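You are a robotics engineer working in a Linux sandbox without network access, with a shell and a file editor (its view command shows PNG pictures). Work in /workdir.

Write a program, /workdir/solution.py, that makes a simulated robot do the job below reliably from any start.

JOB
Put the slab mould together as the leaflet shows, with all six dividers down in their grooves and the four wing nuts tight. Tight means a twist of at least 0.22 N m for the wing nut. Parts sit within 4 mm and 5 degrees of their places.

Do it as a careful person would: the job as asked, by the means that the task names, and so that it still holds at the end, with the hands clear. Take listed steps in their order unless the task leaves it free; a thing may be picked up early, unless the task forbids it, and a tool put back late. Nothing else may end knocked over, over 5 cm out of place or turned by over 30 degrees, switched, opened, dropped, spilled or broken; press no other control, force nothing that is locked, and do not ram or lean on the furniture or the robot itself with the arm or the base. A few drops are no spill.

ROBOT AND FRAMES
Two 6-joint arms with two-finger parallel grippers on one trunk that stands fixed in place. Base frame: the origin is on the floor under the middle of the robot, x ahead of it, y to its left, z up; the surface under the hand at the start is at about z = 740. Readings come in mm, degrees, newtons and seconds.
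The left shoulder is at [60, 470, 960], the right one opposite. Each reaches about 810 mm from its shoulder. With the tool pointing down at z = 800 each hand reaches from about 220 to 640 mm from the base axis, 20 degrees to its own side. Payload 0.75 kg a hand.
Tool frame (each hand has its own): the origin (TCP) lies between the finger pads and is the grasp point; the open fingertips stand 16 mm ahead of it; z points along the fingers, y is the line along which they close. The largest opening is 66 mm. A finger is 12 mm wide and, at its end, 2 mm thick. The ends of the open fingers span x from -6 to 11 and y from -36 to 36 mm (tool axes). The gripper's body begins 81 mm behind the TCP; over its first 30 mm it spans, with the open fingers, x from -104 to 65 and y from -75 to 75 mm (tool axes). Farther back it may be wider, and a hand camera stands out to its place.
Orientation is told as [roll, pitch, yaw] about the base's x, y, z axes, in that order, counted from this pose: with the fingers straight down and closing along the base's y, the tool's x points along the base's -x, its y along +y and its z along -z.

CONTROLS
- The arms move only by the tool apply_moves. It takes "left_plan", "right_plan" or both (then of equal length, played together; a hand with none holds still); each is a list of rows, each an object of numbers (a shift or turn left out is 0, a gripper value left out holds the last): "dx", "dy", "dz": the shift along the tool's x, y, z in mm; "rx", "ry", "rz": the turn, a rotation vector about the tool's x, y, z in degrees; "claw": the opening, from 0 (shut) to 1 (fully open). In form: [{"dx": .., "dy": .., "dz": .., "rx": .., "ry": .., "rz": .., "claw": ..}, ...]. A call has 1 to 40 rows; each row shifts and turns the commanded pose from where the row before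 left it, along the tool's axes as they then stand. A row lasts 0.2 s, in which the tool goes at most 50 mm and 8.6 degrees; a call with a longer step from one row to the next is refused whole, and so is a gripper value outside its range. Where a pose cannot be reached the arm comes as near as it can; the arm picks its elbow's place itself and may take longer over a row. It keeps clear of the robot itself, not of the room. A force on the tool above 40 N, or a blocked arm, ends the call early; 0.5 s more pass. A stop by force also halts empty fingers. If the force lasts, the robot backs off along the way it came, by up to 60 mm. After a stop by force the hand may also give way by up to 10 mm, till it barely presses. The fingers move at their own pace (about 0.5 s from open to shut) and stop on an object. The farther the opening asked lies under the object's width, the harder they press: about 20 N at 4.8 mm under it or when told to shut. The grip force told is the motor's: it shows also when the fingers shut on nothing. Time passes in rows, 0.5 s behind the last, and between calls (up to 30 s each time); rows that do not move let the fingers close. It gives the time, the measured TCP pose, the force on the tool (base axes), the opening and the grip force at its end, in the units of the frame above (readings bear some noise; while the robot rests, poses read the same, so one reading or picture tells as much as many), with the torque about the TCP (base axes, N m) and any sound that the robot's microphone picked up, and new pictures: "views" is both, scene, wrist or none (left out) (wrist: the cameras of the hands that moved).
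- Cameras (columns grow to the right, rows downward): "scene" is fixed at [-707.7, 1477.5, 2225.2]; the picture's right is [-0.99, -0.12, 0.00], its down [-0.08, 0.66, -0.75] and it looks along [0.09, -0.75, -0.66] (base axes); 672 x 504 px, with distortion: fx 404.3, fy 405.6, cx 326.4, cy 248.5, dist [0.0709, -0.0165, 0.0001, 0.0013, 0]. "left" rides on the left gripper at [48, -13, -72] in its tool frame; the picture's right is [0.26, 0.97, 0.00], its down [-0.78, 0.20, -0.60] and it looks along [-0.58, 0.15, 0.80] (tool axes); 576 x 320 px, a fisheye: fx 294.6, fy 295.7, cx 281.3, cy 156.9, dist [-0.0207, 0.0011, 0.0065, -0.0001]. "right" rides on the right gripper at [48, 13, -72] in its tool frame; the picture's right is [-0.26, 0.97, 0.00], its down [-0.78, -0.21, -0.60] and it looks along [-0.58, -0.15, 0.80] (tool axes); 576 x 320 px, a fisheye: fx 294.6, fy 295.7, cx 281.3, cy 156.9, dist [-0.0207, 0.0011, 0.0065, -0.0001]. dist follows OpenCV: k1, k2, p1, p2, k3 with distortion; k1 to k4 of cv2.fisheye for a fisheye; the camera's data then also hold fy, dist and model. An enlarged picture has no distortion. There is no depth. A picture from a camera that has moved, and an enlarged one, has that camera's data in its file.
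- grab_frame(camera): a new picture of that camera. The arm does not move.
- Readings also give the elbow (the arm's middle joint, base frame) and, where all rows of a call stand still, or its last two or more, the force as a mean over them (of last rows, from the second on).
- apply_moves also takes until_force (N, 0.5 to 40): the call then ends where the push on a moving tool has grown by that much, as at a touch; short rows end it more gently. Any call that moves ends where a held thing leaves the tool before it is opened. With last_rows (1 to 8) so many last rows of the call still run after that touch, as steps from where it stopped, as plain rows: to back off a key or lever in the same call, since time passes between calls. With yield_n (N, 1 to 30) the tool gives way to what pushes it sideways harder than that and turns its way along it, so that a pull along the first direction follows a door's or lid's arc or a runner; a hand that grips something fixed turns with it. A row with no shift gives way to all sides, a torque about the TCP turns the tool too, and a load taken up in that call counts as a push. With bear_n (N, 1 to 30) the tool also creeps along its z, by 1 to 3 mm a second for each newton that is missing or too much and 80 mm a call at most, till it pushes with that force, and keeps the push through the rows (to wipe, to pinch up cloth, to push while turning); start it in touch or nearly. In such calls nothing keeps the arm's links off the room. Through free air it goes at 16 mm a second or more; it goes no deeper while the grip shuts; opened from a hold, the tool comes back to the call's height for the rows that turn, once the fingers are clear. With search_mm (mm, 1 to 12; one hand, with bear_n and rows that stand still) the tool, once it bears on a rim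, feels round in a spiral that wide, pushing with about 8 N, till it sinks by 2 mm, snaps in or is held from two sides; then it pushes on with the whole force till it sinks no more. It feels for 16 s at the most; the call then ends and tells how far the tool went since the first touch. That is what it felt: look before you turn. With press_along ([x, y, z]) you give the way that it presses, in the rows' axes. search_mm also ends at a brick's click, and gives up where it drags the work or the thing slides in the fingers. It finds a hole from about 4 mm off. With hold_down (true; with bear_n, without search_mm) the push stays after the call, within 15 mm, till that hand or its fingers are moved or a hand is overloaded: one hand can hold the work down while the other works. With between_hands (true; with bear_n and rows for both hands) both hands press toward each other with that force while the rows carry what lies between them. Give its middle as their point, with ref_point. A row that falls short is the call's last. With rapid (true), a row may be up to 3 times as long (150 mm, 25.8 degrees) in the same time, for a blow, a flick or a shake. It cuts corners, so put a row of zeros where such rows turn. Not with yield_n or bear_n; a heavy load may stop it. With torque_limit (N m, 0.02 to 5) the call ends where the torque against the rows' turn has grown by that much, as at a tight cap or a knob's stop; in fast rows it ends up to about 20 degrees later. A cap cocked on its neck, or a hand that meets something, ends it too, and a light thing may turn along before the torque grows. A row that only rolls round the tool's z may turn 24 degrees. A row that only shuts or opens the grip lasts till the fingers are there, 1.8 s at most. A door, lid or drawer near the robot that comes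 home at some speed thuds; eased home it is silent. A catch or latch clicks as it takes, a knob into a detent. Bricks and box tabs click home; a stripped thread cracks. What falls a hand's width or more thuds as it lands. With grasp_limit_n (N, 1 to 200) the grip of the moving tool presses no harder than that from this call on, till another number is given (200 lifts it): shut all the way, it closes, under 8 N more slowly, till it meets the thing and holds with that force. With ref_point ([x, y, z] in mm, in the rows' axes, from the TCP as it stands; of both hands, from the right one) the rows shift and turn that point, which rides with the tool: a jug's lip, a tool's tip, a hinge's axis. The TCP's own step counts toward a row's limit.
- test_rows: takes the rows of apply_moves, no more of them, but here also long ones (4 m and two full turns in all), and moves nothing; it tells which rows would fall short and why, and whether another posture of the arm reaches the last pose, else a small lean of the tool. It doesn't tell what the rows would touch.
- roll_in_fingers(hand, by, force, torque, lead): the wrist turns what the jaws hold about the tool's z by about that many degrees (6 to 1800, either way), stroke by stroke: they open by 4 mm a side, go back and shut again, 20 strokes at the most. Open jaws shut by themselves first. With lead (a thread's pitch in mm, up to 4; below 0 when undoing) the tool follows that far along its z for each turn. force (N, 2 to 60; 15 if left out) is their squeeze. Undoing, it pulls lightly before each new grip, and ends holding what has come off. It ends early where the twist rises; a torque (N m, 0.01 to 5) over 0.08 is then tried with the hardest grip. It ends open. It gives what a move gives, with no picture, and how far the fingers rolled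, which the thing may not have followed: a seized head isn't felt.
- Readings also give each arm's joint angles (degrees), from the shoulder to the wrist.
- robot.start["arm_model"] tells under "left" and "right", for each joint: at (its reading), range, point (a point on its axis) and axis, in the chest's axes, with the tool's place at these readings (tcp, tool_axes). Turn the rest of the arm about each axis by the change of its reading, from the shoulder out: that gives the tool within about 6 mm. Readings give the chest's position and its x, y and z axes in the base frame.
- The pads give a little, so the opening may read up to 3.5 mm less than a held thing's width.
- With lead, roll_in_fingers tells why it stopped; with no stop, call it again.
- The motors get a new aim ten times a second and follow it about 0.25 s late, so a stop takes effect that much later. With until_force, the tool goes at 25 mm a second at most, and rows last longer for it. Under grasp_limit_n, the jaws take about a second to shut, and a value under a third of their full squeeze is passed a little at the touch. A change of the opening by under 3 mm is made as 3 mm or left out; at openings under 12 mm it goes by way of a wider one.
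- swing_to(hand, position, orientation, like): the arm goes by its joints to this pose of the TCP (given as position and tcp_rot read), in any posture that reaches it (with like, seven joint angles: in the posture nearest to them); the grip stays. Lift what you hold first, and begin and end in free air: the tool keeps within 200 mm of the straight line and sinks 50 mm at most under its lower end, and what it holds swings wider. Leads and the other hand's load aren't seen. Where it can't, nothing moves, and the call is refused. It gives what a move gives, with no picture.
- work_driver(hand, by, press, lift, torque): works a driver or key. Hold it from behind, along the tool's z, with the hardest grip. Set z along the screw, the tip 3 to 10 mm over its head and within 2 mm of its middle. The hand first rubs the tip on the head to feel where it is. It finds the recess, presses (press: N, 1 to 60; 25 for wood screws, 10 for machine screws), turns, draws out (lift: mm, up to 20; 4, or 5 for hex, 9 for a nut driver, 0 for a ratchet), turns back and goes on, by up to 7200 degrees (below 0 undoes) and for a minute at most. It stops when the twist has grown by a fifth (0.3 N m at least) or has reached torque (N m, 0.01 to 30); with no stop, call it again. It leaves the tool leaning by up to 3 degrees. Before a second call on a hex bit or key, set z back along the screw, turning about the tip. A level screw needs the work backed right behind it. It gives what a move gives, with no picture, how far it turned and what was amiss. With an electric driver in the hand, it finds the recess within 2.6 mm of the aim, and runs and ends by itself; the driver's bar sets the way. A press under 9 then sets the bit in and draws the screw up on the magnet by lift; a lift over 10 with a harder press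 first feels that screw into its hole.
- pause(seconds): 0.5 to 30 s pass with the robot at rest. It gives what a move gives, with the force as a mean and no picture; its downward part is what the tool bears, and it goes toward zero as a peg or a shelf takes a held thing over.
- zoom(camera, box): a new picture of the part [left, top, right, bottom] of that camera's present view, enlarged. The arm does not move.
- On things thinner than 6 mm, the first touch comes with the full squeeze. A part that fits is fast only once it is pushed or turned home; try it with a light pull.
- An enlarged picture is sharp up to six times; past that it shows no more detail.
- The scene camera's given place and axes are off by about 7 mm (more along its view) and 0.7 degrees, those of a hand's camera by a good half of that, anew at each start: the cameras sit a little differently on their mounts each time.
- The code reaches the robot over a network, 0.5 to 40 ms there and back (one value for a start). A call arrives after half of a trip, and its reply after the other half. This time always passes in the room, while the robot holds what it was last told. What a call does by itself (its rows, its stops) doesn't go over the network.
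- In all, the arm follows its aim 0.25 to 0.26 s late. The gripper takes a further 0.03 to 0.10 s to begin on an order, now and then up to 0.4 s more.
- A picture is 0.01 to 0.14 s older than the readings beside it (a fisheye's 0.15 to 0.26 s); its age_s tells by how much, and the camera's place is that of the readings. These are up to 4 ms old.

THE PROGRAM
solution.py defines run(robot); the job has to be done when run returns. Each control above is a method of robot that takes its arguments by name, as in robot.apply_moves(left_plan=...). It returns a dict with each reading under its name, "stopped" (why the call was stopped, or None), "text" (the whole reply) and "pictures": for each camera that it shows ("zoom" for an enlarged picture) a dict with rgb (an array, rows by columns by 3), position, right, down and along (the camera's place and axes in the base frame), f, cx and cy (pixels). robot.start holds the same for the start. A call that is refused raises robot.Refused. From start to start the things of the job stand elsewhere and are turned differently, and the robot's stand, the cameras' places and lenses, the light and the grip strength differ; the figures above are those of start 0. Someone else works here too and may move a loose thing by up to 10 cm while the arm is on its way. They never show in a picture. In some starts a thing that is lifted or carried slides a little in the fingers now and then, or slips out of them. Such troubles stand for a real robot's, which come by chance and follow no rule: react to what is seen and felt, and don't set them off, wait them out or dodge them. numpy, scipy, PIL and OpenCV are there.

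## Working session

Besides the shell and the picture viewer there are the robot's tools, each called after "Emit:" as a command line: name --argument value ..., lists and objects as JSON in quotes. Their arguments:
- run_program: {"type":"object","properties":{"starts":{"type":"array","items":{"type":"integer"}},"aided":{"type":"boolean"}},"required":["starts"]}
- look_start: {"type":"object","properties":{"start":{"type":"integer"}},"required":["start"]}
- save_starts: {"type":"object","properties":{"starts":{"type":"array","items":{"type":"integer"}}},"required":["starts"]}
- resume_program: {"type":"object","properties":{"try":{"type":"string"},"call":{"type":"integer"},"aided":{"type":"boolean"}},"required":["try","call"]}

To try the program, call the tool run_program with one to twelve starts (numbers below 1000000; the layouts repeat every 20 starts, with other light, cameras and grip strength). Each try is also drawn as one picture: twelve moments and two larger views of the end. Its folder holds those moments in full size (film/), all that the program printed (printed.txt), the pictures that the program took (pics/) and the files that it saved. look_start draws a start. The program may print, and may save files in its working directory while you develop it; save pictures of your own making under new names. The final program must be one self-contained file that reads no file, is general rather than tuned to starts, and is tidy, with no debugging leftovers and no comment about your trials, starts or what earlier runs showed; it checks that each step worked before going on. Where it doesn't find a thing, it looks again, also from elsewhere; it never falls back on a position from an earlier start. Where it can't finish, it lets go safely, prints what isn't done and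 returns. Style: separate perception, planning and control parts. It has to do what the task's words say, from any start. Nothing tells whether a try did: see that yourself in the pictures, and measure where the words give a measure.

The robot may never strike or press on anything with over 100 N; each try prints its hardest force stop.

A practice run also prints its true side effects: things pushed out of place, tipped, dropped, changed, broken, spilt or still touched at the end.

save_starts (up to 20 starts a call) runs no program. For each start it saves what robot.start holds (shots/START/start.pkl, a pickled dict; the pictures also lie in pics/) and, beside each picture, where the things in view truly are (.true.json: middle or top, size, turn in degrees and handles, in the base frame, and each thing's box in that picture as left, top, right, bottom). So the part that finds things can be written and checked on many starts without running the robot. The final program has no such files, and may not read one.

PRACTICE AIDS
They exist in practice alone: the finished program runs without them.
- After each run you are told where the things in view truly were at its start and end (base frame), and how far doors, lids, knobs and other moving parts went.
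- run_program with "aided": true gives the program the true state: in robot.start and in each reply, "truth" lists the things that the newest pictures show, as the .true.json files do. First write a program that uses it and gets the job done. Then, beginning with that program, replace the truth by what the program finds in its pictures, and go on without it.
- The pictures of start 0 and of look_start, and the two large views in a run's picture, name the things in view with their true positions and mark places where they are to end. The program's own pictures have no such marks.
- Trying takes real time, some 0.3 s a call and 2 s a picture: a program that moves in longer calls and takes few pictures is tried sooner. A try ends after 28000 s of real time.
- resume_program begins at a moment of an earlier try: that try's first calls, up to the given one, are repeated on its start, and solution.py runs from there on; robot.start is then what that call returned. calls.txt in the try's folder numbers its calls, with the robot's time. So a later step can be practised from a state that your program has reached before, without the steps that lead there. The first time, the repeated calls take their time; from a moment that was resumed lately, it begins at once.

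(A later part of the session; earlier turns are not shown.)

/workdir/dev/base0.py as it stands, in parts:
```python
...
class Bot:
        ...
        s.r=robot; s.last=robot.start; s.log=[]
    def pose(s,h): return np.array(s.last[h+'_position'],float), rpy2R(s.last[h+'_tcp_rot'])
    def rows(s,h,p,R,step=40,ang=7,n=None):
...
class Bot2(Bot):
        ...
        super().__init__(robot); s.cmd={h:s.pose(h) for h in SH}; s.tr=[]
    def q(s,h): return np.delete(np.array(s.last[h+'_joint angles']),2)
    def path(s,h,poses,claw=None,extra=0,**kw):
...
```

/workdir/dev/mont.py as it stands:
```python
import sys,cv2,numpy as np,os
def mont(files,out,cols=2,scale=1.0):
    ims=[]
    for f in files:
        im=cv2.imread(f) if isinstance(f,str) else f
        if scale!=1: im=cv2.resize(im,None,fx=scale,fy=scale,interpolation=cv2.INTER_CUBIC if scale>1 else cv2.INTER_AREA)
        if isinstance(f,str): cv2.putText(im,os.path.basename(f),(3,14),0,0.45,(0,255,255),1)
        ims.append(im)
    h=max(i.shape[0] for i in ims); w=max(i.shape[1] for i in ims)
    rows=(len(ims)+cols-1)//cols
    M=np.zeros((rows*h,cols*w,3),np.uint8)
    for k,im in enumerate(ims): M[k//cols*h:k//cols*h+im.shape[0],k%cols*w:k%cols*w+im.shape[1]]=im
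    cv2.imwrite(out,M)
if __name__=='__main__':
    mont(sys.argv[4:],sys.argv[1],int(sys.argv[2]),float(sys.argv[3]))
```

View /tmp/m.png

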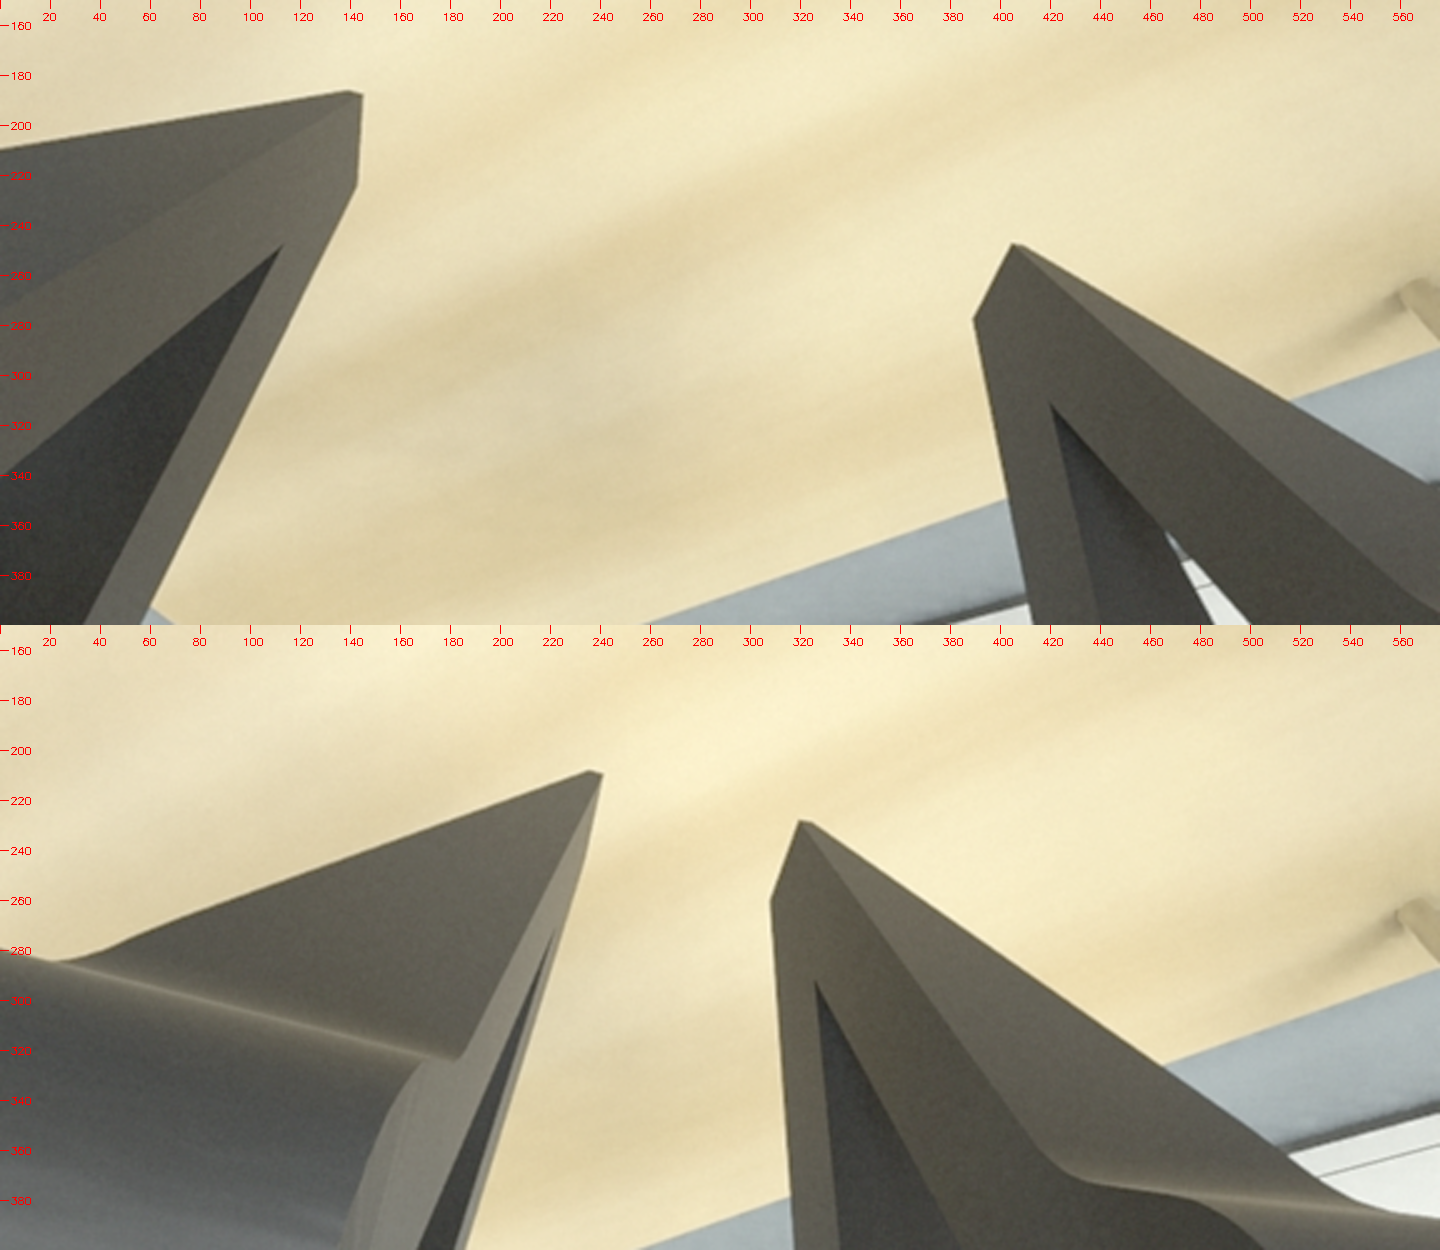

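View /tmp/m1.png

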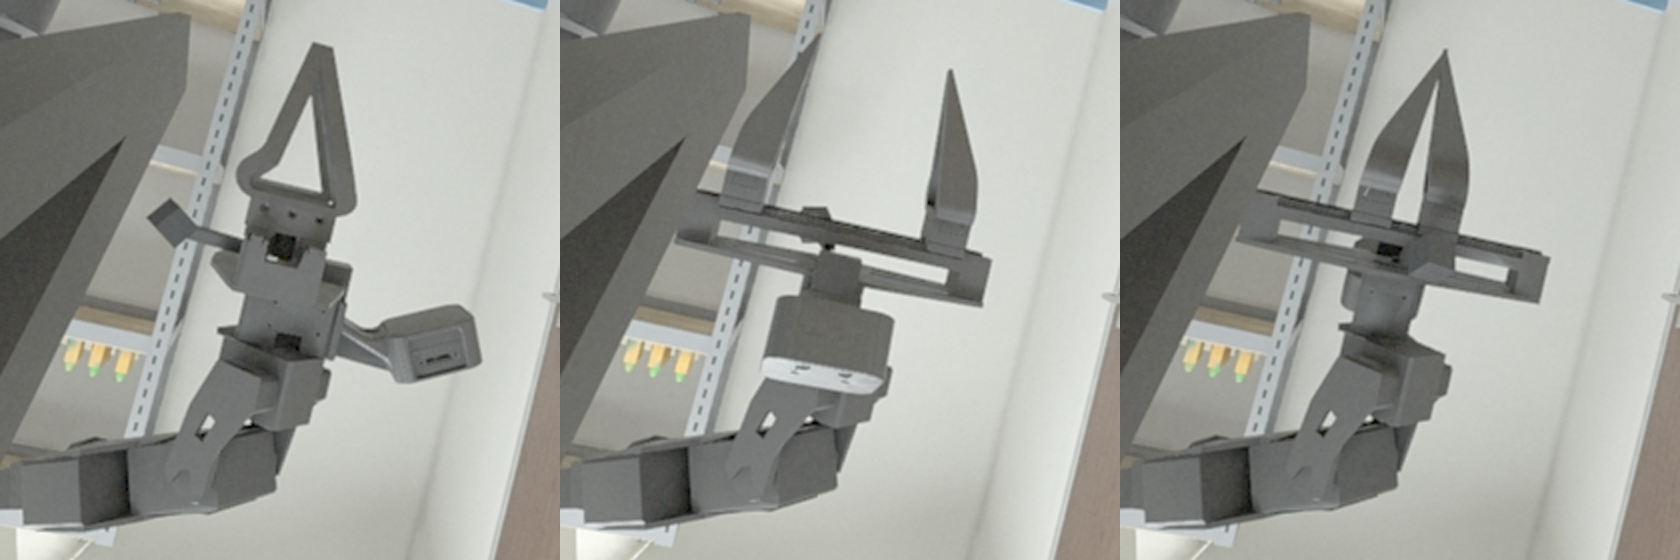

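```bash
mkdir -p /workdir/src && cd /workdir && grep -h -o '"name": "wall holder"[^}]*' shots/*/pics/*.true.json | head -2
cat > src/a_common.py <<'EOF'
"""Assemble the slab mould with two arms.

The file has five parts: geometry (poses, meshes, the arms), perception (a joint
estimate of the things and of the arms' errors, fed by edges in the pictures),
planning (grips, reach, clearance), control (moves and skills) and the job.
Lengths are in mm and angles in degrees throughout.
"""
import itertools

import cv2
import numpy as np
from scipy import ndimage
from scipy.spatial.transform import Rotation

# ----------------------------------------------------------------------------
# Geometry: poses
# ----------------------------------------------------------------------------

HANDS = ("left", "right")
OTHER = {"left": "right", "right": "left"}
RAD = np.pi / 180
UP = np.array([0.0, 0.0, 1.0])


def shift(x=0.0, y=0.0, z=0.0):
    T = np.eye(4)
    T[:3, 3] = x, y, z
    return T


def _turn(i, j, angle):
    T = np.eye(4)
    T[i, i] = T[j, j] = np.cos(angle * RAD)
    T[j, i] = np.sin(angle * RAD)
    T[i, j] = -T[j, i]
    return T


def rot_x(angle):
    return _turn(1, 2, angle)


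def rot_y(angle):
    return _turn(2, 0, angle)


def rot_z(angle):
    return _turn(0, 1, angle)


def inv(T):
    out = np.eye(4)
    out[:3, :3] = T[:3, :3].T
    out[:3, 3] = -T[:3, :3].T @ T[:3, 3]
    return out


def to_pose(v):
    """The pose for a shift and a rotation vector."""
    T = shift(*v[:3])
    T[:3, :3] = cv2.Rodrigues(np.asarray(v[3:], float) * RAD)[0]
    return T


def to_vector(T):
    return np.r_[T[:3, 3], Rotation.from_matrix(T[:3, :3]).as_rotvec(degrees=True)]


def apply(T, points):
    return np.asarray(points, float) @ T[:3, :3].T + T[:3, 3]


def blend(A, B, share):
    """The pose that lies this share of the way from A to B."""
    return A @ to_pose(to_vector(inv(A) @ B) * share)


def turn_about(point, vector):
    """The rotation by a rotation vector about a point."""
    return shift(*point) @ to_pose(np.r_[0, 0, 0, vector]) @ shift(*-np.asarray(point))


def adjoint(T):
    """Maps a small motion in the frame T to a twist about the world's origin."""
    R, t = T[:3, :3], T[:3, 3]
    A = np.zeros((6, 6))
    A[:3, :3] = R
    A[:3, 3:] = np.cross(t, R.T).T * RAD
    A[3:, 3:] = R * RAD
    return A


def norm(v):
    return np.linalg.norm(v, axis=-1)


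def unit(v):
    v = np.asarray(v, float)
    return v / (norm(v)[..., None] + 1e-12)


def wrap(angle, period=360.0):
    return (angle + period / 2) % period - period / 2


def yaw_of(T):
    return np.arctan2(T[1, 0], T[0, 0]) / RAD


def angle_between(a, b):
    return np.arccos(np.clip(unit(a) @ unit(b), -1, 1)) / RAD


def tilt_of(T):
    return angle_between(T[:3, 2], UP)


def planar(x, y, z, yaw):
    return shift(x, y, z) @ rot_z(yaw)


EOF
cat > src/b_shapes.py <<'EOF'
# ----------------------------------------------------------------------------
# Geometry: the things as meshes
# ----------------------------------------------------------------------------

TABLE_Z = 740.0
BASE_SIZE = (320.0, 226.0, 15.0)
STUD_U, STUD_V, STUD_TOP = 140.0, 95.0, 80.0
HEIGHT = 50.0
HOLDER_FLOOR = 10.0
END_U = 119.0
LONG_V = 28.3
SHORT_U = (-67.8, -22.6, 22.6, 67.8)
GROOVE_DEPTH, END_GROOVE, GROOVE = 5.0, 13.0, 5.0
SLOT, SLOT_DEPTH, LEAD_IN, CORNER = 5.5, 25.5, 2.0, 2.0
LENGTH = {"side": 304.0, "end": 179.0, "long": 235.0, "short": 179.0}
THICKNESS = {"side": 20.0, "end": 12.0, "long": 4.0, "short": 4.0}
HUB_RADIUS, HUB_HEIGHT, WING_THICKNESS = 8.3, 12.0, 5.5
WING = [(6.0, 3.0), (12.5, 3.0), (18.0, 9.5), (20.0, 18.5), (19.5, 21.5), (17.5, 23.5), (12.5, 24.0),
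        (10.2, 22.8), (6.0, 12.0)]
TIP_Z = 16.0
MAX_GAP = 66.0

# Colour of an upward face, and how much darker (in log brightness) an upright one is.
MATERIALS = {
    "table": ((135, 148, 150), 0.0),
    "base": ((238, 208, 135), 0.6),
    "holder": ((205, 172, 102), 0.45),
    "side": ((250, 218, 135), 0.7),
    "sink": ((200, 170, 95), 0.0),
    "end": ((188, 138, 92), 0.6),
    "long": ((245, 243, 238), 0.45),
    "short": ((120, 165, 198), 0.65),
    "steel": ((150, 140, 118), 0.0),
    "nut": ((58, 60, 63), 0.0),
    "bore": ((22, 20, 18), 0.0),
    "robot": ((38, 36, 34), 0.0),
}


def tones(rgb, floor=12.0):
    """Log brightness, red against green and blue against both."""
    r, g, b = np.moveaxis(np.log(np.asarray(rgb, np.float32) + np.float32(floor)), -1, 0)
    return np.stack([0.3 * r + 0.55 * g + 0.15 * b, r - g, b - (r + g) / 2], -1)


def triangulate(ring):
    """Ear clipping of a flat ring of points."""
    normal = np.cross(ring, np.roll(ring, -1, 0)).sum(0)
    left, out = list(range(len(ring))), []
    while len(left) > 2:
        for k in range(len(left)):
            ear = [left[k - 1], left[k], left[(k + 1) % len(left)]]
            a, b, c = ring[ear]
            rest = ring[[i for i in left if i not in ear]]
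            sides = [np.cross(q - p, rest - p) @ normal > -1e-6 for p, q in ((a, b), (b, c), (c, a))]
            if np.cross(b - a, c - b) @ normal > 1e-6 and not np.all(sides, 0).any():
                out.append(ear)
                left.pop(k)
                break
        else:
            break
    return out


class Mesh:
    """Triangles that hide and collide, and edges that are looked for in pictures."""

    def __init__(self):
        self.tris, self.tri_look, self.edges, self.solids = [], [], [], []

    def loft(self, low, high, material, blur=0.05, solid=True):
        """Add the solid between two rings. blur: how ill-defined its edges are (None: not sought)."""
        low, high = np.array(low, float), np.array(high, float)
        if np.cross(low, np.roll(low, -1, 0)).sum(0) @ (high - low).mean(0) < 0:
            low, high = low[::-1], high[::-1]
        low2, high2 = np.roll(low, -1, 0), np.roll(high, -1, 0)
        wall = unit(np.cross(high2 - low, high - low2))
        cap = unit(np.cross(low, low2).sum(0))
        ears = np.array(triangulate(low))
        tris = [*np.stack([low, low2, high2], 1), *np.stack([low, high2, high], 1),
                *high[ears], *low[ears[:, ::-1]]]
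        colour, shade = MATERIALS[material]
        self.tris += tris
        self.tri_look += [np.r_[tones(colour), shade]] * len(tris)
        if blur is not None:
            for i in range(len(low)):
                self.edges += [(low[i], low2[i], wall[i], -cap, blur), (high[i], high2[i], wall[i], cap, blur),
                               (low[i], high[i], wall[i], wall[i - 1], blur)]
        if solid:
            both = np.r_[low, high]
            self.solids.append((both.min(0), both.max(0)))
        return self

    def upright(self, outline, z0, z1, material, **how):
        return self.loft([(x, y, z0) for x, y in outline], [(x, y, z1) for x, y in outline], material, **how)

    def plate(self, outline, thickness, material, **how):
        return self.loft([(x, -thickness / 2, z) for x, z in outline],
                         [(x, thickness / 2, z) for x, z in outline], material, **how)

    def box(self, xs, ys, zs, material, **how):
        return self.upright(rectangle(xs, ys), *zs, material, **how)

    def done(self):
        self.tris, self.tri_look = np.array(self.tris), np.array(self.tri_look)
        self.normals = unit(np.cross(self.tris[:, 1] - self.tris[:, 0], self.tris[:, 2] - self.tris[:, 0]))
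        corners = self.tris.reshape(-1, 3)
        self.low, self.high = corners.min(0), corners.max(0)
        self.centre, self.radius = (self.low + self.high) / 2, norm(self.high - self.low) / 2
        self.solids = np.array(self.solids)
        rows = [np.zeros((0, 15))]
        for index, (a, b, n0, n1, blur) in enumerate(self.edges):
            count = max(1, int(norm(b - a) / 1.2))
            share = (np.arange(count)[:, None] + 0.5) / count
            rows.append(np.c_[a + share * (b - a), np.tile(np.r_[(b - a) / count, n0, n1, blur, index], (count, 1)),
                              np.arange(count) - count // 2])
        self.samples = np.concatenate(rows)
        return self


def rectangle(xs, ys):
    return [(xs[0], ys[0]), (xs[1], ys[0]), (xs[1], ys[1]), (xs[0], ys[1])]


def circle(x, y, radius, count=20):
    angles = (np.arange(count) + 0.5) * 2 * np.pi / count
    return np.c_[x + radius * np.cos(angles), y + radius * np.sin(angles)]


def wall_mesh(kind, grooves):
    """A wall along x that stands on z = 0, with its grooves (place, width) towards +y."""
    a, b = LENGTH[kind] / 2, THICKNESS[kind] / 2
    outline = [(a, b), (a, -b), (-a, -b), (-a, b)]
    for x, width in sorted(grooves):
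        outline += [(x - width / 2, b), (x - width / 2, b - GROOVE_DEPTH),
                    (x + width / 2, b - GROOVE_DEPTH), (x + width / 2, b)]
    mesh = Mesh().upright(outline, 0, HEIGHT, kind)
    if kind == "side":
        for x in (-STUD_U, STUD_U):
            mesh.upright(circle(x, 0, 6.0), HEIGHT - 0.5, HEIGHT + 0.01, "sink", blur=0.1, solid=False)
    return mesh.done()


def divider_mesh(kind, slots, open_at_top):
    a = LENGTH[kind] / 2
    outline = [(a - CORNER, 0), (a, CORNER), (a, HEIGHT - CORNER), (a - CORNER, HEIGHT), (CORNER - a, HEIGHT),
               (-a, HEIGHT - CORNER), (-a, CORNER), (CORNER - a, 0)]
    for x in sorted(slots):
        w = SLOT / 2
        outline += [(x - w - LEAD_IN, 0), (x - w, LEAD_IN), (x - w, SLOT_DEPTH),
                    (x + w, SLOT_DEPTH), (x + w, LEAD_IN), (x + w + LEAD_IN, 0)]
    if open_at_top:
        outline = [(x, HEIGHT - z) for x, z in outline]
    return Mesh().plate(outline, THICKNESS[kind], kind).done()


STUDS = [(u * STUD_U, v * STUD_V) for u in (-1, 1) for v in (-1, 1)]


def base_mesh():
    a, b, top = BASE_SIZE[0] / 2, BASE_SIZE[1] / 2, BASE_SIZE[2]
    mesh = Mesh().box((-a, a), (-b, b), (0, top), "base", blur=0.2)
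    for u, v in STUDS:
        mesh.upright(circle(u, v, 3.0, 12), top, STUD_TOP - 1.0, "steel", blur=0.15)
    return mesh.done()


def holder_mesh(size, blocks):
    mesh = Mesh().box((-size[0] / 2, size[0] / 2), (-size[1] / 2, size[1] / 2), (0, HOLDER_FLOOR), "holder", blur=0.25)
    for xs, ys in blocks:
        mesh.box(xs, ys, (HOLDER_FLOOR, 24.0), "holder", blur=None)
    return mesh.done()


def nut_mesh():
    mesh = Mesh().upright(circle(0, 0, HUB_RADIUS), 0, HUB_HEIGHT, "nut", blur=0.1)
    mesh.upright(circle(0, 0, 3.1, 16), -0.01, HUB_HEIGHT + 0.01, "bore", blur=0.1, solid=False)
    for sign in (-1, 1):
        mesh.plate([(sign * x, z) for x, z in WING], WING_THICKNESS, "nut", blur=0.25)
    return mesh.done()


# Sections of a finger: tool z, x from and to, inner and outer face from the half opening.
FINGER = [(TIP_Z, -3.5, 8.5, 0.0, 1.2), (-35.0, -20.0, 25.0, 5.0, 19.0), (-58.0, -28.0, 32.0, 8.0, 25.0)]


def finger_mesh(sign):
    rings = [[(x, sign * y, z) for x, y in rectangle((x0, x1), (y0, y1))] for z, x0, x1, y0, y1 in FINGER]
    return Mesh().loft(rings[0], rings[1], "robot", blur=0.1).loft(rings[1], rings[2], "robot", blur=None).done()


def palm_mesh():
    mesh = Mesh()
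    for xs, ys, zs in (((-24, 28), (-76, 76), (-102, -76)), ((-26, 30), (-26, 26), (-215, -102)),
                       ((-106, -26), (-26, 26), (-145, -95))):
        mesh.box(xs, ys, zs, "robot", blur=None)
    return mesh.done()


def build_meshes():
    return {
        "base": base_mesh(),
        "side": wall_mesh("side", [(-END_U, END_GROOVE), (END_U, END_GROOVE)] + [(u, GROOVE) for u in SHORT_U]),
        "end": wall_mesh("end", [(-LONG_V, GROOVE), (LONG_V, GROOVE)]),
        "long": divider_mesh("long", SHORT_U, True),
        "short": divider_mesh("short", (-LONG_V, LONG_V), False),
        "nut": nut_mesh(),
        "wall holder": holder_mesh(WALL_HOLDER, WALL_BLOCKS),
        "divider holder": holder_mesh(DIVIDER_HOLDER, DIVIDER_BLOCKS),
        "finger+": finger_mesh(1),
        "finger-": finger_mesh(-1),
        "palm": palm_mesh(),
    }


# The holders' frames have x along the parts that stand in them. Slots: kind and place.
WALL_HOLDER, DIVIDER_HOLDER = (314.0, 170.0), (245.0, 236.0)
WALL_SLOTS = [("end", 55.0, -70.0), ("end", 55.0, -26.0), ("side", 0.0, 20.0), ("side", 0.0, 70.0)]
DIVIDER_SLOTS = [(kind, 0.0, y) for kind, y in zip(["long"] * 2 + ["short"] * 4, range(100, -101, -40))]
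WALL_BLOCKS = []
DIVIDER_BLOCKS = []

MESHES = build_meshes()


EOF
cat > src/c_arm.py <<'EOF'
# ----------------------------------------------------------------------------
# Geometry: the arms
# ----------------------------------------------------------------------------

TOOL_DOWN = rot_y(180)


def read_pose(reply, hand):
    roll, pitch, yaw = reply[hand + "_tcp_rot"]
    return shift(*reply[hand + "_position"]) @ rot_z(yaw) @ rot_y(pitch) @ rot_x(roll) @ TOOL_DOWN


def read_joints(reply, hand):
    return np.delete(np.array(reply[hand + "_joint angles"], float), 2)


class Arm:
    """Waist, shoulder and elbow, then a spherical wrist."""

    def __init__(self, start, hand):
        model = start["arm_model"][hand]
        points = np.array(model["point"]) + np.round(start["chest position"])
        self.shoulder = points[1]
        self.mirror = np.sign(model["axis"][0][2])
        upper = points[3] - points[1]
        self.upper, self.fore = norm(upper), norm(points[5] - points[3])
        self.tool = norm(np.subtract(model["tcp"], model["point"][5]))
        heading = rot_z(self.mirror * model["at"][0])[:3, 0]
        self.crook = np.arctan2(upper @ heading, upper[2]) / RAD - model["at"][1]
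        self.low, self.high = np.delete(np.array(model["range"]), 2, 0).T
        self.reach = self.upper + self.fore

    def frames(self, q):
        """The frame behind each joint, and the tool's."""
        waist = shift(*self.shoulder) @ rot_z(self.mirror * q[0])
        upper = waist @ rot_y(q[1] + self.crook)
        fore = upper @ shift(z=self.upper) @ rot_y(q[2] - self.crook)
        roll = fore @ shift(z=self.fore) @ rot_z(self.mirror * q[3])
        wrist = roll @ rot_y(q[4])
        return waist, upper, fore, roll, wrist, wrist @ rot_z(self.mirror * q[5]) @ shift(z=self.tool)

    def forward(self, q):
        return self.frames(q)[-1]

    def twists(self, q):
        """The tool's twist about the world's origin for a degree of each joint."""
        frames = np.array(self.frames(q))
        axes = np.array([T[:3, 1] if k in (1, 2, 4) else self.mirror * T[:3, 2] for k, T in enumerate(frames)])
        return np.r_[np.cross(frames[:, :3, 3], axes).T, axes.T] * RAD

    def stretch(self, T):
        """How far the wrist is from the shoulder."""
        return norm(T[:3, 3] - self.tool * T[:3, 2] - self.shoulder)

    def inverse(self, T):
        """Joint angles with the elbow up and the wrist bent down; None beyond reach."""
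        w = T[:3, 3] - self.tool * T[:3, 2] - self.shoulder
        cosine = (w @ w - self.upper ** 2 - self.fore ** 2) / (2 * self.upper * self.fore)
        if abs(cosine) >= 1:
            return None
        bend = np.arccos(cosine)
        heading = np.arctan2(w[1], w[0]) / RAD
        lean = (np.arctan2(np.hypot(w[0], w[1]), w[2])
                - np.arctan2(self.fore * np.sin(bend), self.upper + self.fore * cosine)) / RAD
        M = (rot_z(heading) @ rot_y(lean + bend / RAD))[:3, :3].T @ T[:3, :3]
        return np.array([self.mirror * heading, lean - self.crook, bend / RAD + self.crook,
                         self.mirror * np.arctan2(M[1, 2], M[0, 2]) / RAD, np.arccos(np.clip(M[2, 2], -1, 1)) / RAD,
                         self.mirror * np.arctan2(M[2, 1], -M[2, 0]) / RAD])

    def load(self, q):
        """Gravity's moment on each joint, for a unit weight at each of three places along the arm."""
        frames = self.frames(q)
        places = [frames[2][:3, 3], frames[3][:3, 3], apply(frames[5], (-10, 0, -110))]
        twists = self.twists(q) / RAD
        moments = np.array([-(twists[:3].T + np.cross(twists[3:].T, p))[:, 2] for p in places]) / 300
        moments[0, 2:] = 0
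        return moments


EOF
cat > src/d_belief.py <<'EOF'
# ----------------------------------------------------------------------------
# Perception: what is believed about the things and the arms' errors
# ----------------------------------------------------------------------------

OFFSET_SPREAD = np.array([1.5, 1.5, 1.5, 2.0, 2.0, 2.0])
SAG_MEAN = np.zeros(4)
SAG_SPREAD = np.array([1.0, 1.0, 1.5, 1.5])
SLACK_SPREAD = np.array([0.3, 0.3, 0.3, 0.5, 0.5, 0.5])
MOUNT_SPREAD = (3.0, 3.0, 3.0, 0.4, 0.4, 0.4)


class Body:
    """A thing, its pose in its parent's frame (a body, a hand or None) and its rows in the state."""

    def __init__(self, kind, rows):
        self.kind, self.rows = kind, rows
        self.mesh = MESHES.get(kind)
        self.parent, self.local, self.known = None, np.eye(4), False


class Belief:
    """One Gaussian over the arms' joint errors, the cameras' mounts and all poses."""

    def __init__(self, start):
        self.arms = {hand: Arm(start, hand) for hand in HANDS}
        self.mean, self.cov = np.zeros(0), np.zeros((0, 0))
        self.bodies, self.rows, self.joints, self.gap = {}, {}, {}, {}
        for hand in HANDS:
            self.rows[hand] = self._grow(np.r_[OFFSET_SPREAD, SAG_SPREAD, SLACK_SPREAD])
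            self.mean[self.rows[hand][6:10]] = SAG_MEAN
            self.joints[hand] = read_joints(start, hand)
            mount = inv(read_pose(start, hand)) @ camera_pose(start["pictures"][hand])
            self.put(hand + " camera", "camera", hand, mount, MOUNT_SPREAD)
            self.put(hand + " palm", "palm", hand, np.eye(4), np.zeros(6))
        self.put("scene camera", "camera", None, camera_pose(start["pictures"]["scene"]), (7, 7, 12, 0.6, 0.6, 0.6))
        self.follow(start)

    def _grow(self, spread):
        rows = len(self.mean) + np.arange(len(spread))
        self.mean = np.r_[self.mean, np.zeros(len(spread))]
        self.cov = np.pad(self.cov, (0, len(spread)))
        self.cov[rows, rows] = np.square(spread)
        return rows

    def put(self, name, kind, parent, local, spread):
        """Start a body's estimate afresh."""
        if name not in self.bodies:
            self.bodies[name] = Body(kind, self._grow(np.zeros(6)))
        body = self.bodies[name]
        body.parent, body.local, body.known = parent, local, True
        self.cov[body.rows, :] = self.cov[:, body.rows] = 0
        self.cov[body.rows, body.rows] = np.square(spread)

    def loosen(self, name, spread):
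        """Allow for a motion of the body that was not seen."""
        rows = self.bodies[name].rows
        self.cov[rows, rows] += np.square(spread)

    def attach(self, name, parent):
        """Let the body ride with another parent from now on, where it is."""
        body = self.bodies[name]
        T, twist = self.frame(name)
        above, above_twist = self.frame(parent)
        change = np.eye(len(self.mean))
        change[body.rows] = np.linalg.solve(adjoint(T), twist - above_twist)
        self.cov = change @ self.cov @ change.T
        body.parent, body.local = parent, inv(above) @ T

    def follow(self, reply):
        """Take new readings: a joint that has moved has a new share of slack."""
        for hand in HANDS:
            q = read_joints(reply, hand)
            keep = np.exp(-np.abs(q - self.joints[hand]) / 6.0 - 0.002)
            rows = self.rows[hand][10:]
            self.mean[rows] *= keep
            self.cov[rows, :] *= keep[:, None]
            self.cov[:, rows] *= keep
            self.cov[rows, rows] += (1 - keep ** 2) * SLACK_SPREAD ** 2
            self.joints[hand], self.gap[hand] = q, reply[hand + "_finger_gap"]
            for sign, kind in ((1, "finger+"), (-1, "finger-")):
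                self.put(f"{hand} {kind}", kind, hand, shift(y=sign * self.gap[hand] / 2), (0, 0.1, 0, 0, 0, 0))

    def error_terms(self, hand, q):
        """How the joints' true angles depart from the readings q, per unit of the arm's rows."""
        load = self.arms[hand].load(q)
        sag = np.zeros((6, 4))
        sag[1:5] = np.diag([0.4 * load[0, 1] + 0.3 * load[1, 1] + 0.5 * load[2, 1],
                            0.4 * load[1, 2] + 0.6 * load[2, 2], 3 * load[2, 3], 3 * load[2, 4]])
        return np.c_[np.eye(6), sag, np.eye(6)]

    def true_joints(self, hand, q):
        return q + self.error_terms(hand, q) @ self.mean[self.rows[hand]]

    def frame(self, name, step=None):
        """World pose of a body or hand, and its twist per unit of each state; step: a trial change."""
        twist = np.zeros((6, len(self.mean)))
        if name is None:
            return np.eye(4), twist
        if name in HANDS:
            rows, q = self.rows[name], self.joints[name]
            terms = self.error_terms(name, q)
            q = q + terms @ (self.mean[rows] + (0 if step is None else step[rows]))
            twist[:, rows] = self.arms[name].twists(q) @ terms
            return self.arms[name].forward(q), twist
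        body = self.bodies[name]
        above, twist = self.frame(body.parent, step)
        T = above @ body.local
        if step is not None:
            T = T @ to_pose(step[body.rows])
        twist[:, body.rows] += adjoint(T)
        return T, twist

    def pose(self, name):
        if name is None:
            return np.eye(4)
        if name in HANDS:
            return self.arms[name].forward(self.true_joints(name, self.joints[name]))
        return self.pose(self.bodies[name].parent) @ self.bodies[name].local

    def doubt(self, name, other=None):
        """Standard deviations of a body's pose against another's, in its own axes."""
        T, twist = self.frame(name)
        J = np.linalg.solve(adjoint(T), twist - self.frame(other)[1])
        return np.sqrt(np.maximum(np.diag(J @ self.cov @ J.T), 0))

    def commit(self, step, cov):
        self.mean += step
        self.cov = (cov + cov.T) / 2
        for body in self.bodies.values():
            body.local = body.local @ to_pose(step[body.rows])
            self.mean[body.rows] = 0

    def visible(self):
        return [name for name, body in self.bodies.items() if body.known and body.mesh is not None]


EOF
cat > src/e_vision.py <<'EOF'
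# ----------------------------------------------------------------------------
# Perception: fitting the meshes' edges to pictures
# ----------------------------------------------------------------------------

TABLE_TONE = tones(MATERIALS["table"][0])
TONE_WEIGHT = np.array([1.0, 1.0, 1.0], np.float32)


def camera_pose(picture):
    u, _, vt = np.linalg.svd(np.c_[picture["right"], picture["down"], picture["along"]])
    T = shift(*picture["position"])
    T[:3, :3] = u @ vt
    return T


class View:
    """A picture with its lens."""

    def __init__(self, picture, camera):
        self.camera = camera + " camera"
        self.rgb = np.asarray(picture["rgb"])
        self.size = np.array(self.rgb.shape[1::-1])
        self.focal = np.array([picture["f"], picture.get("fy", picture["f"])])
        self.centre = np.array([picture["cx"], picture["cy"]])
        self.model, self.dist = picture.get("model"), picture.get("dist")
        self.level = max(np.percentile(self.rgb[::4, ::4, 1], 75), 4.0)
        self.tones = tones(self.rgb, max(0.08 * self.level, 4.0))

    def project(self, points):
        """Pixels of points that are given in the camera's frame."""
        xy, z, k = points[..., :2], points[..., 2:], self.dist
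        if self.model == "fisheye":
            r = norm(xy)[..., None] + 1e-9
            t = np.minimum(np.arctan2(r, z), 1.5)
            flat = xy / r * t * (1 + t ** 2 * (k[0] + t ** 2 * (k[1] + t ** 2 * (k[2] + t ** 2 * k[3]))))
        else:
            flat = xy / np.maximum(z, 1e-3)
            if k is not None:
                r2 = np.minimum((flat ** 2).sum(-1, keepdims=True), 2.0)
                x, y = flat[..., :1], flat[..., 1:]
                flat = flat * (1 + r2 * (k[0] + r2 * (k[1] + r2 * k[4]))) + np.concatenate(
                    [2 * k[2] * x * y + k[3] * (r2 + 2 * x * x), k[2] * (r2 + 2 * y * y) + 2 * k[3] * x * y], -1)
        return flat * self.focal + self.centre

    def inside(self, pixels, border=2):
        return ((pixels > border) & (pixels < self.size - 1 - border)).all(-1)

    def read(self, pixels, image=None):
        """The picture's tones at these pixels (rows by columns by 2)."""
        return cv2.remap(self.tones if image is None else image, pixels.astype(np.float32), None,
                         cv2.INTER_LINEAR, borderMode=cv2.BORDER_REPLICATE)


def cast(origin, rays, placed):
    """Distance to, expected tone of and index of the first of the placed (mesh, pose) on each ray."""
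    depth = np.full(len(rays), 1e5)
    tone = np.tile(TABLE_TONE, (len(rays), 1))
    owner = np.full(len(rays), -1)
    for index, (mesh, T) in enumerate(placed):
        eye, local = (origin - T[:3, 3]) @ T[:3, :3], rays @ T[:3, :3]
        with np.errstate(divide="ignore", invalid="ignore"):
            t0, t1 = (mesh.low - eye) / local, (mesh.high - eye) / local
        enter, leave = np.minimum(t0, t1).max(1), np.maximum(t0, t1).min(1)
        near = np.flatnonzero((enter <= leave) & (leave > 0) & (enter < depth))
        facing = np.flatnonzero(((mesh.tris[:, 0] - eye) * mesh.normals).sum(1) < -1e-6)
        if not len(near) or not len(facing):
            continue
        tris, normals, local = mesh.tris[facing] - eye, mesh.normals[facing], local[near]
        hit = np.ones((len(near), len(facing)), bool)
        for k in range(3):
            hit &= local @ np.cross(tris[:, k], tris[:, (k + 1) % 3]).T <= 0
        distance = np.where(hit, (tris[:, 0] * normals).sum(1) / np.minimum(local @ normals.T, -1e-9), 1e6)
        first = distance.argmin(1)
        distance = distance[np.arange(len(near)), first]
        nearer = distance < depth[near]
        near, first = near[nearer], facing[first[nearer]]
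        depth[near], owner[near] = distance[nearer], index
        tone[near] = mesh.tri_look[first, :3]
        tone[near, 0] -= mesh.tri_look[first, 3] * (1 - np.clip(mesh.normals[first] @ T[2, :3], 0, 1))
    return depth, tone, owner


class Edges:
    """Points on the edges that a view should show, with the contrast expected across each."""

    def __init__(self, view, frames, meshes, sought, spacing):
        camera, camera_twist = frames[view.camera]
        back, origin = inv(camera), camera[:3, 3]
        rows = [np.zeros((0, 9))]
        for index, name in enumerate(meshes):
            if name not in sought:
                continue
            T, s = back @ frames[name][0], meshes[name].samples
            sight = s[:, :3] - inv(T)[:3, 3]
            s = s[np.minimum((sight * s[:, 6:9]).sum(1), (sight * s[:, 9:12]).sum(1)) < 0]
            points, along = apply(T, s[:, :3]), s[:, 3:6] @ T[:3, :3].T
            pixels = view.project(points)
            pitch = norm(view.project(points + 0.1 * along) - pixels) * 10 + 1e-6
            every = 2.0 ** np.clip(np.round(np.log2(spacing / pitch)), 0, 6)
            keep = view.inside(pixels, 4) & (points[:, 2] > 15) & (s[:, 14] % every == 0) & (pitch > 0.15)
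            rows.append(np.c_[points, along, s[:, 12], index * 1000 + s[:, 13], np.full(len(s), index)][keep])
        rows = np.concatenate(rows)
        points = rows[:, :3]
        pixels = view.project(points)
        slope = np.stack([view.project(points + d) - pixels for d in 0.01 * np.eye(3)], -1) * 100
        tangent = unit(np.einsum("nij,nj->ni", slope, rows[:, 3:6]))
        normal = np.c_[-tangent[:, 1], tangent[:, 0]]
        gradient = np.einsum("ni,nij->nj", normal, slope) @ camera[:3, :3].T
        world = apply(camera, points)
        pixel_step = gradient / (gradient ** 2).sum(1, keepdims=True)
        rays = unit(world - origin + np.array([-2.2, -0.15, 0.15, 2.2])[:, None, None] * pixel_step)
        placed = [(mesh, frames[name][0]) for name, mesh in meshes.items()]
        depth, tone, owner = cast(origin, rays.reshape(-1, 3), placed)
        depth, tone, owner = depth.reshape(4, -1), tone.reshape(4, -1, 3), owner.reshape(4, -1)
        contrast = tone[2] - tone[1]
        keep = ((depth[1:3].max(0) > norm(world - origin) - 0.6) & (owner[1:3] == rows[:, 8]).any(0)
                & (norm(contrast) > 0.13) & (norm(tone[0] - tone[1]) < 0.12) & (norm(tone[3] - tone[2]) < 0.12))
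        names = np.array(list(meshes))
        self.view, self.name, self.edge = view, names[rows[keep, 8].astype(int)], rows[keep, 7].astype(int)
        self.pixels, self.normal, self.tangent = pixels[keep], normal[keep], tangent[keep]
        self.world, self.contrast, self.scale = world[keep], contrast[keep], norm(gradient[keep])
        self.blur = rows[keep, 6] * self.scale
        screw = np.c_[gradient, np.cross(world, gradient)][keep]
        self.jacobian = np.zeros((len(screw), camera_twist.shape[1]))
        for name in set(self.name):
            self.jacobian[self.name == name] = screw[self.name == name] @ (frames[name][1] - camera_twist)

    def peaks(self, reach, count):
        """Offsets along the normals, and strengths, of the best edges of the expected kind."""
        if not len(self.pixels):
            return np.zeros((0, count)), np.zeros((0, count))
        steps = np.arange(-reach - 3, reach + 4)
        line = self.pixels[:, None] + steps[:, None] * self.normal[:, None]
        profile = sum(self.view.read(line + k * self.tangent[:, None]) for k in (-1.6, 0, 1.6)) / 3
        slope = ndimage.gaussian_filter1d(profile, 0.9, axis=1, order=1) * 3.0
        answer = np.einsum("nkc,nc->nk", slope, unit(self.contrast * TONE_WEIGHT))
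        size = ndimage.gaussian_filter1d(answer, 0.01, axis=1)
        before, here, after = size[:, :-2], size[:, 1:-1], size[:, 2:]
        agreement = np.clip(here / (norm(slope[:, 1:-1]) + 1e-6), 0, 1)
        enough = 0.3 * norm(self.contrast)[:, None]
        strength = np.where((here > before) & (here >= after) & (here > 0.04) & self.view.inside(line[:, 1:-1]),
                            agreement ** 2 * here ** 2 / (here ** 2 + enough ** 2), 0)
        offset = steps[1:-1] + 0.5 * (after - before) / np.maximum(2 * here - before - after, 1e-6)
        best = np.argsort(-strength, 1)[:, :count]
        return np.take_along_axis(offset, best, 1).clip(-reach - 3, reach + 3), np.take_along_axis(strength, best, 1)

    def weights(self):
        """Points on one edge share its bias, so many of them count for little more than a few."""
        _, which, counts = np.unique(self.edge, return_inverse=True, return_counts=True)
        return 1 / (0.4 ** 2 + counts[which] * (0.1 ** 2 + self.blur ** 2))


def pull(offsets, strengths, predicted, width):
    """Where the peaks within about a width draw each point, and how surely."""
    w = strengths * np.exp(-0.5 * ((offsets - predicted[..., None]) / width[..., None]) ** 2)
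    total = w.sum(-1)
    return (w * offsets).sum(-1) / (total + 1e-9), total / (total + 0.15), w.max(-1)


def align(A, start, offsets, strengths, weights, blur, reach, tries):
    """Find z near zero (unit prior) so that A (z - start) meets the peaks. Gives z and the points' weights."""
    u, s, vt = np.linalg.svd(A, full_matrices=False)
    basis = vt[s > 0.02].T
    B, here = (A @ basis).astype(np.float32), A @ start
    offsets, strengths = (offsets + here[:, None]).astype(np.float32), strengths.astype(np.float32)
    size = basis.shape[1]
    z = np.random.default_rng(0).normal(size=(tries, size)) * np.linspace(0.3, 1.2, tries)[:, None]
    z[0] = start @ basis
    final = np.hypot(0.8, blur).astype(np.float32)
    width = max(reach / (5.0 if tries > 1 else 3.0), 1.0)
    for stage in range(14):
        widths = np.maximum(width, final)
        target, sure, best = pull(offsets, strengths, z @ B.T, widths)
        if stage >= 3 and len(z) > 3:
            order = np.argsort(-(best.sum(1) - 0.5 * (z ** 2).sum(1)))[:max(3, len(z) * 2 // 3)]
            z, target, sure = z[order], target[order], sure[order]
        w = sure * weights / (1 + weights * 4 * (widths - final) ** 2)
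        H = (w[:, None, :].astype(np.float32) * B.T) @ B + np.eye(size)
        z = np.linalg.solve(H, ((w * target) @ B)[..., None])[..., 0]
        width *= 0.75
    best = pull(offsets, strengths, z @ B.T, final)[2]
    k = np.argmax(best.sum(1) - 0.5 * (z ** 2).sum(1))
    return basis @ z[k], w[k], pull(offsets, strengths, B @ z[k], 1.5 * final)[2]


class Fit:
    """The change of the belief that best explains some views, and how well each body then shows."""

    def __init__(self, belief, views, sought=None, tries=60):
        self.belief = belief
        meshes = {name: belief.bodies[name].mesh for name in belief.visible()}
        sought = set(meshes if sought is None else sought)
        values, vectors = np.linalg.eigh(belief.cov)
        root = vectors[:, values > 1e-10] * np.sqrt(values[values > 1e-10])
        z = np.zeros(root.shape[1])
        self.step, self.cov, self.seen, self.surprise, self.score = root @ z, belief.cov, {}, 0.0, 0.0
        reach = None
        for stage in range(5):
            frames = {name: belief.frame(name, root @ z) for name in [*meshes, *(v.camera for v in views)]}
            self.edges = [Edges(view, frames, meshes, sought, 6.0 if stage else 9.0) for view in views]
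            A = np.concatenate([e.jacobian for e in self.edges]) @ root
            if len(A) < 8:
                return
            wide = stage == 0 or reach > 12
            if stage == 0:
                reach = int(np.clip(2.5 * np.percentile(norm(A), 90), 5, 60))
            else:
                reach = max(4, reach // 3)
            offsets, strengths = (np.concatenate(x) for x in zip(*(e.peaks(reach, 3 + reach // 10)
                                                                   for e in self.edges)))
            found, w, match = align(A, z, offsets, strengths, np.concatenate([e.weights() for e in self.edges]),
                                    np.concatenate([e.blur for e in self.edges]), reach,
                                    tries if stage == 0 and reach > 5 else 1)
            moved, z = np.percentile(np.abs(A @ (found - z)), 95), found
            if moved < 1.0 and not wide:
                break
        self.step, self.surprise, self.match, self.score = root @ z, z @ z, match, match.sum()
        self.cov = root @ np.linalg.solve(np.eye(len(z)) + (A.T * w) @ A, root.T)
        names = np.concatenate([e.name for e in self.edges])
        self.seen = {name: (int((names == name).sum()), float((match[names == name] > 0.25).mean()))
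                     for name in set(names)}

    def commit(self):
        self.belief.commit(self.step, self.cov)


EOF
cat > dev/lib.py <<'EOF'
import glob,os,pickle,sys,time
def source(upto='z'):
    return ''.join(open(f).read() for f in sorted(glob.glob('/workdir/src/*.py')) if os.path.basename(f)[0]<=upto)
open('/tmp/libsrc.py','w').write(source())
exec(compile(source(),'/tmp/libsrc.py','exec'))
exec(open('/workdir/dev/dbg.py').read())
from mont import mont
EOF
cat > dev/dbg.py <<'EOF'
np.set_printoptions(suppress=True,precision=2,linewidth=170)
def overlay(belief,view,scale=2,gamma=1.0,sought=None,spacing=3):
    meshes={n:belief.bodies[n].mesh for n in belief.visible()}
    frames={n:belief.frame(n) for n in [*meshes,view.camera]}
    e=Edges(view,frames,meshes,set(meshes if sought is None else sought),spacing)
    im=view.rgb[...,::-1].astype('f4')*min(6,max(1,130/view.level))
    im=cv2.resize((255*(np.clip(im,0,255)/255)**gamma).astype('u1'),None,fx=scale,fy=scale,interpolation=cv2.INTER_CUBIC)
    if len(e.pixels):
        o,s=e.peaks(4,2); m=pull(o,s,np.zeros(len(o)),1.5*np.hypot(.8,e.blur))[2]
        for p,k in zip(e.pixels,m):
            x,y=np.round((p+.5)*scale-.5).astype(int); im[y:y+2-(scale<1.5),x:x+2-(scale<1.5)]=(0,200,0) if k>.25 else (0,0,255)
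    return im
def truth_of(folder):
    import json
    th={}
    for f in glob.glob(folder+'/pics/*.true.json'):
        for t in json.load(open(f))['things']: th[(t['name'],tuple(t['centre']))]=t
    return list(th.values())
def seed_from_truth(b,things,spread=(1,1,0,0,0,.6)):
    get=lambda n:[t for t in things if t['name']==n]
    t=get('slab mould base')[0]; b.put('base','base',None,planar(*t['centre'][:2],TABLE_Z,t['yaw']),spread)
    s=sorted(get('mould side'),key=lambda t:t['centre'][1])[0]
    b.put('wall holder','wall holder',None,planar(*s['centre'][:2],TABLE_Z,s['yaw'])@shift(0,-20,0),spread)
    s=sorted(get('long divider'),key=lambda t:t['centre'][1])[0]
    b.put('divider holder','divider holder',None,planar(*s['centre'][:2],TABLE_Z,s['yaw'])@shift(0,-60,0),spread)
    for holder,slots in (('wall holder',WALL_SLOTS),('divider holder',DIVIDER_SLOTS)):
        for i,(k,x,y) in enumerate(slots): b.put(f'{k} {i}',k,holder,shift(x,y,HOLDER_FLOOR),(.5,.5,0,.5,0,.2))
def ortho(belief,view,T,xs,ys,res):
    X,Y=np.meshgrid(np.arange(xs[0],xs[1],res),np.arange(ys[1],ys[0],-res))
    px=view.project(apply(inv(belief.pose(view.camera))@T,np.stack([X,Y,0*X],-1)))
    im=cv2.remap(view.rgb[...,::-1],px.astype('f4'),None,cv2.INTER_CUBIC)
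    st=10 if res>.09 else 5
    for x in range(int(np.ceil(xs[0]/st))*st,int(xs[1]),st):
        u=int(round((x-xs[0])/res)); cv2.line(im,(u,0),(u,6),(0,0,255),1)
        if x%(2*st)==0: cv2.putText(im,str(x),(u-10,18),0,.35,(0,0,255),1)
    for y in range(int(np.ceil(ys[0]/st))*st,int(ys[1]),st):
        v=int(round((ys[1]-y)/res)); cv2.line(im,(0,v),(6,v),(0,0,255),1)
        if y%(2*st)==0: cv2.putText(im,str(y),(8,v+4),0,.35,(0,0,255),1)
    return im
EOF
cat > /tmp/a.py <<'EOF'
import sys; sys.path.insert(0,'/workdir/dev')
from lib import *
st=pickle.load(open('/workdir/shots/0/start.pkl','rb'))
b=Belief(st)
M=b.bodies['left camera'].local
def ray(u,v): return M[:3,:3]@[(u-272.3)/413.2,(v-281.7)/413.2,1]
def at_y(u,v,y):
    r=ray(u,v); return M[:3,3]+r*(y-M[1,3])/r[1]
def tri(obs):
    A=[];B=[]
    for (u,v,y) in obs:
        r=unit(ray(u,v)); P=np.eye(3)-np.outer(r,r); A.append(P); B.append(P@(M[:3,3]-[0,y,0]))
    return np.linalg.lstsq(np.concatenate(A),np.concatenate(B),rcond=None)[0]
print('L+x',tri([(145,187.5,-33),(241,209,-10.05)]),'R+x',tri([(405,247,33),(320,228,10.05)]),'R-x',tri([(389,277,33),(308,260,10.05)]),'hole apex',tri([(420,310,33),(326,292,10.05)]))
print('both',tri([(145,187.5,-33),(241,209,-10.05),(405,247,33),(320,228,10.05)]))
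seed_from_truth(b,truth_of('/workdir/shots/0'))
v=View(st['pictures']['left'],'left'); v2=View(st['pictures']['right'],'right')
ims=[overlay(b,v),overlay(b,v2)]
mont(ims,'/tmp/m.png',1)
print(b.arms['left'].__dict__)
EOF
python3 /tmp/a.py
```

```text
"name": "wall holder", "centre": [494.0, 338.0, 752.0], "size": [190.0, 310.0, 24.0], "yaw": -80.0, "tilt": 0, "foot_top_z": [740.0, 764.0], "box": [337, 82, 511, 268]
"name": "wall holder", "centre": [494.0, 338.0, 752.0], "size": [190.0, 310.0, 24.0], "yaw": -80.0, "tilt": 0, "foot_top_z": [740.0, 764.0], "box": [492, -11, 587, 137]
L+x [ 2.03  1.13 18.16] R+x [ 2.54  1.09 17.57] R-x [-7.34  1.12 17.61] hole apex [-3.56  2.84 -0.  ]
both [ 2.33  1.17 17.77]
{'shoulder': array([ 60., 470., 960.]), 'mirror': np.float64(-1.0), 'upper': np.float64(305.8424104011738), 'fore': np.float64(299.96423120098837), 'tool': np.float64(199.7584040785268), 'crook': np.float64(11.231756159437115), 'low': array([-175., -104.,    2., -175., -105., -175.]), 'high': array([175.,  70., 178., 175., 126., 175.]), 'reach': np.float64(605.8066416021622)}
```

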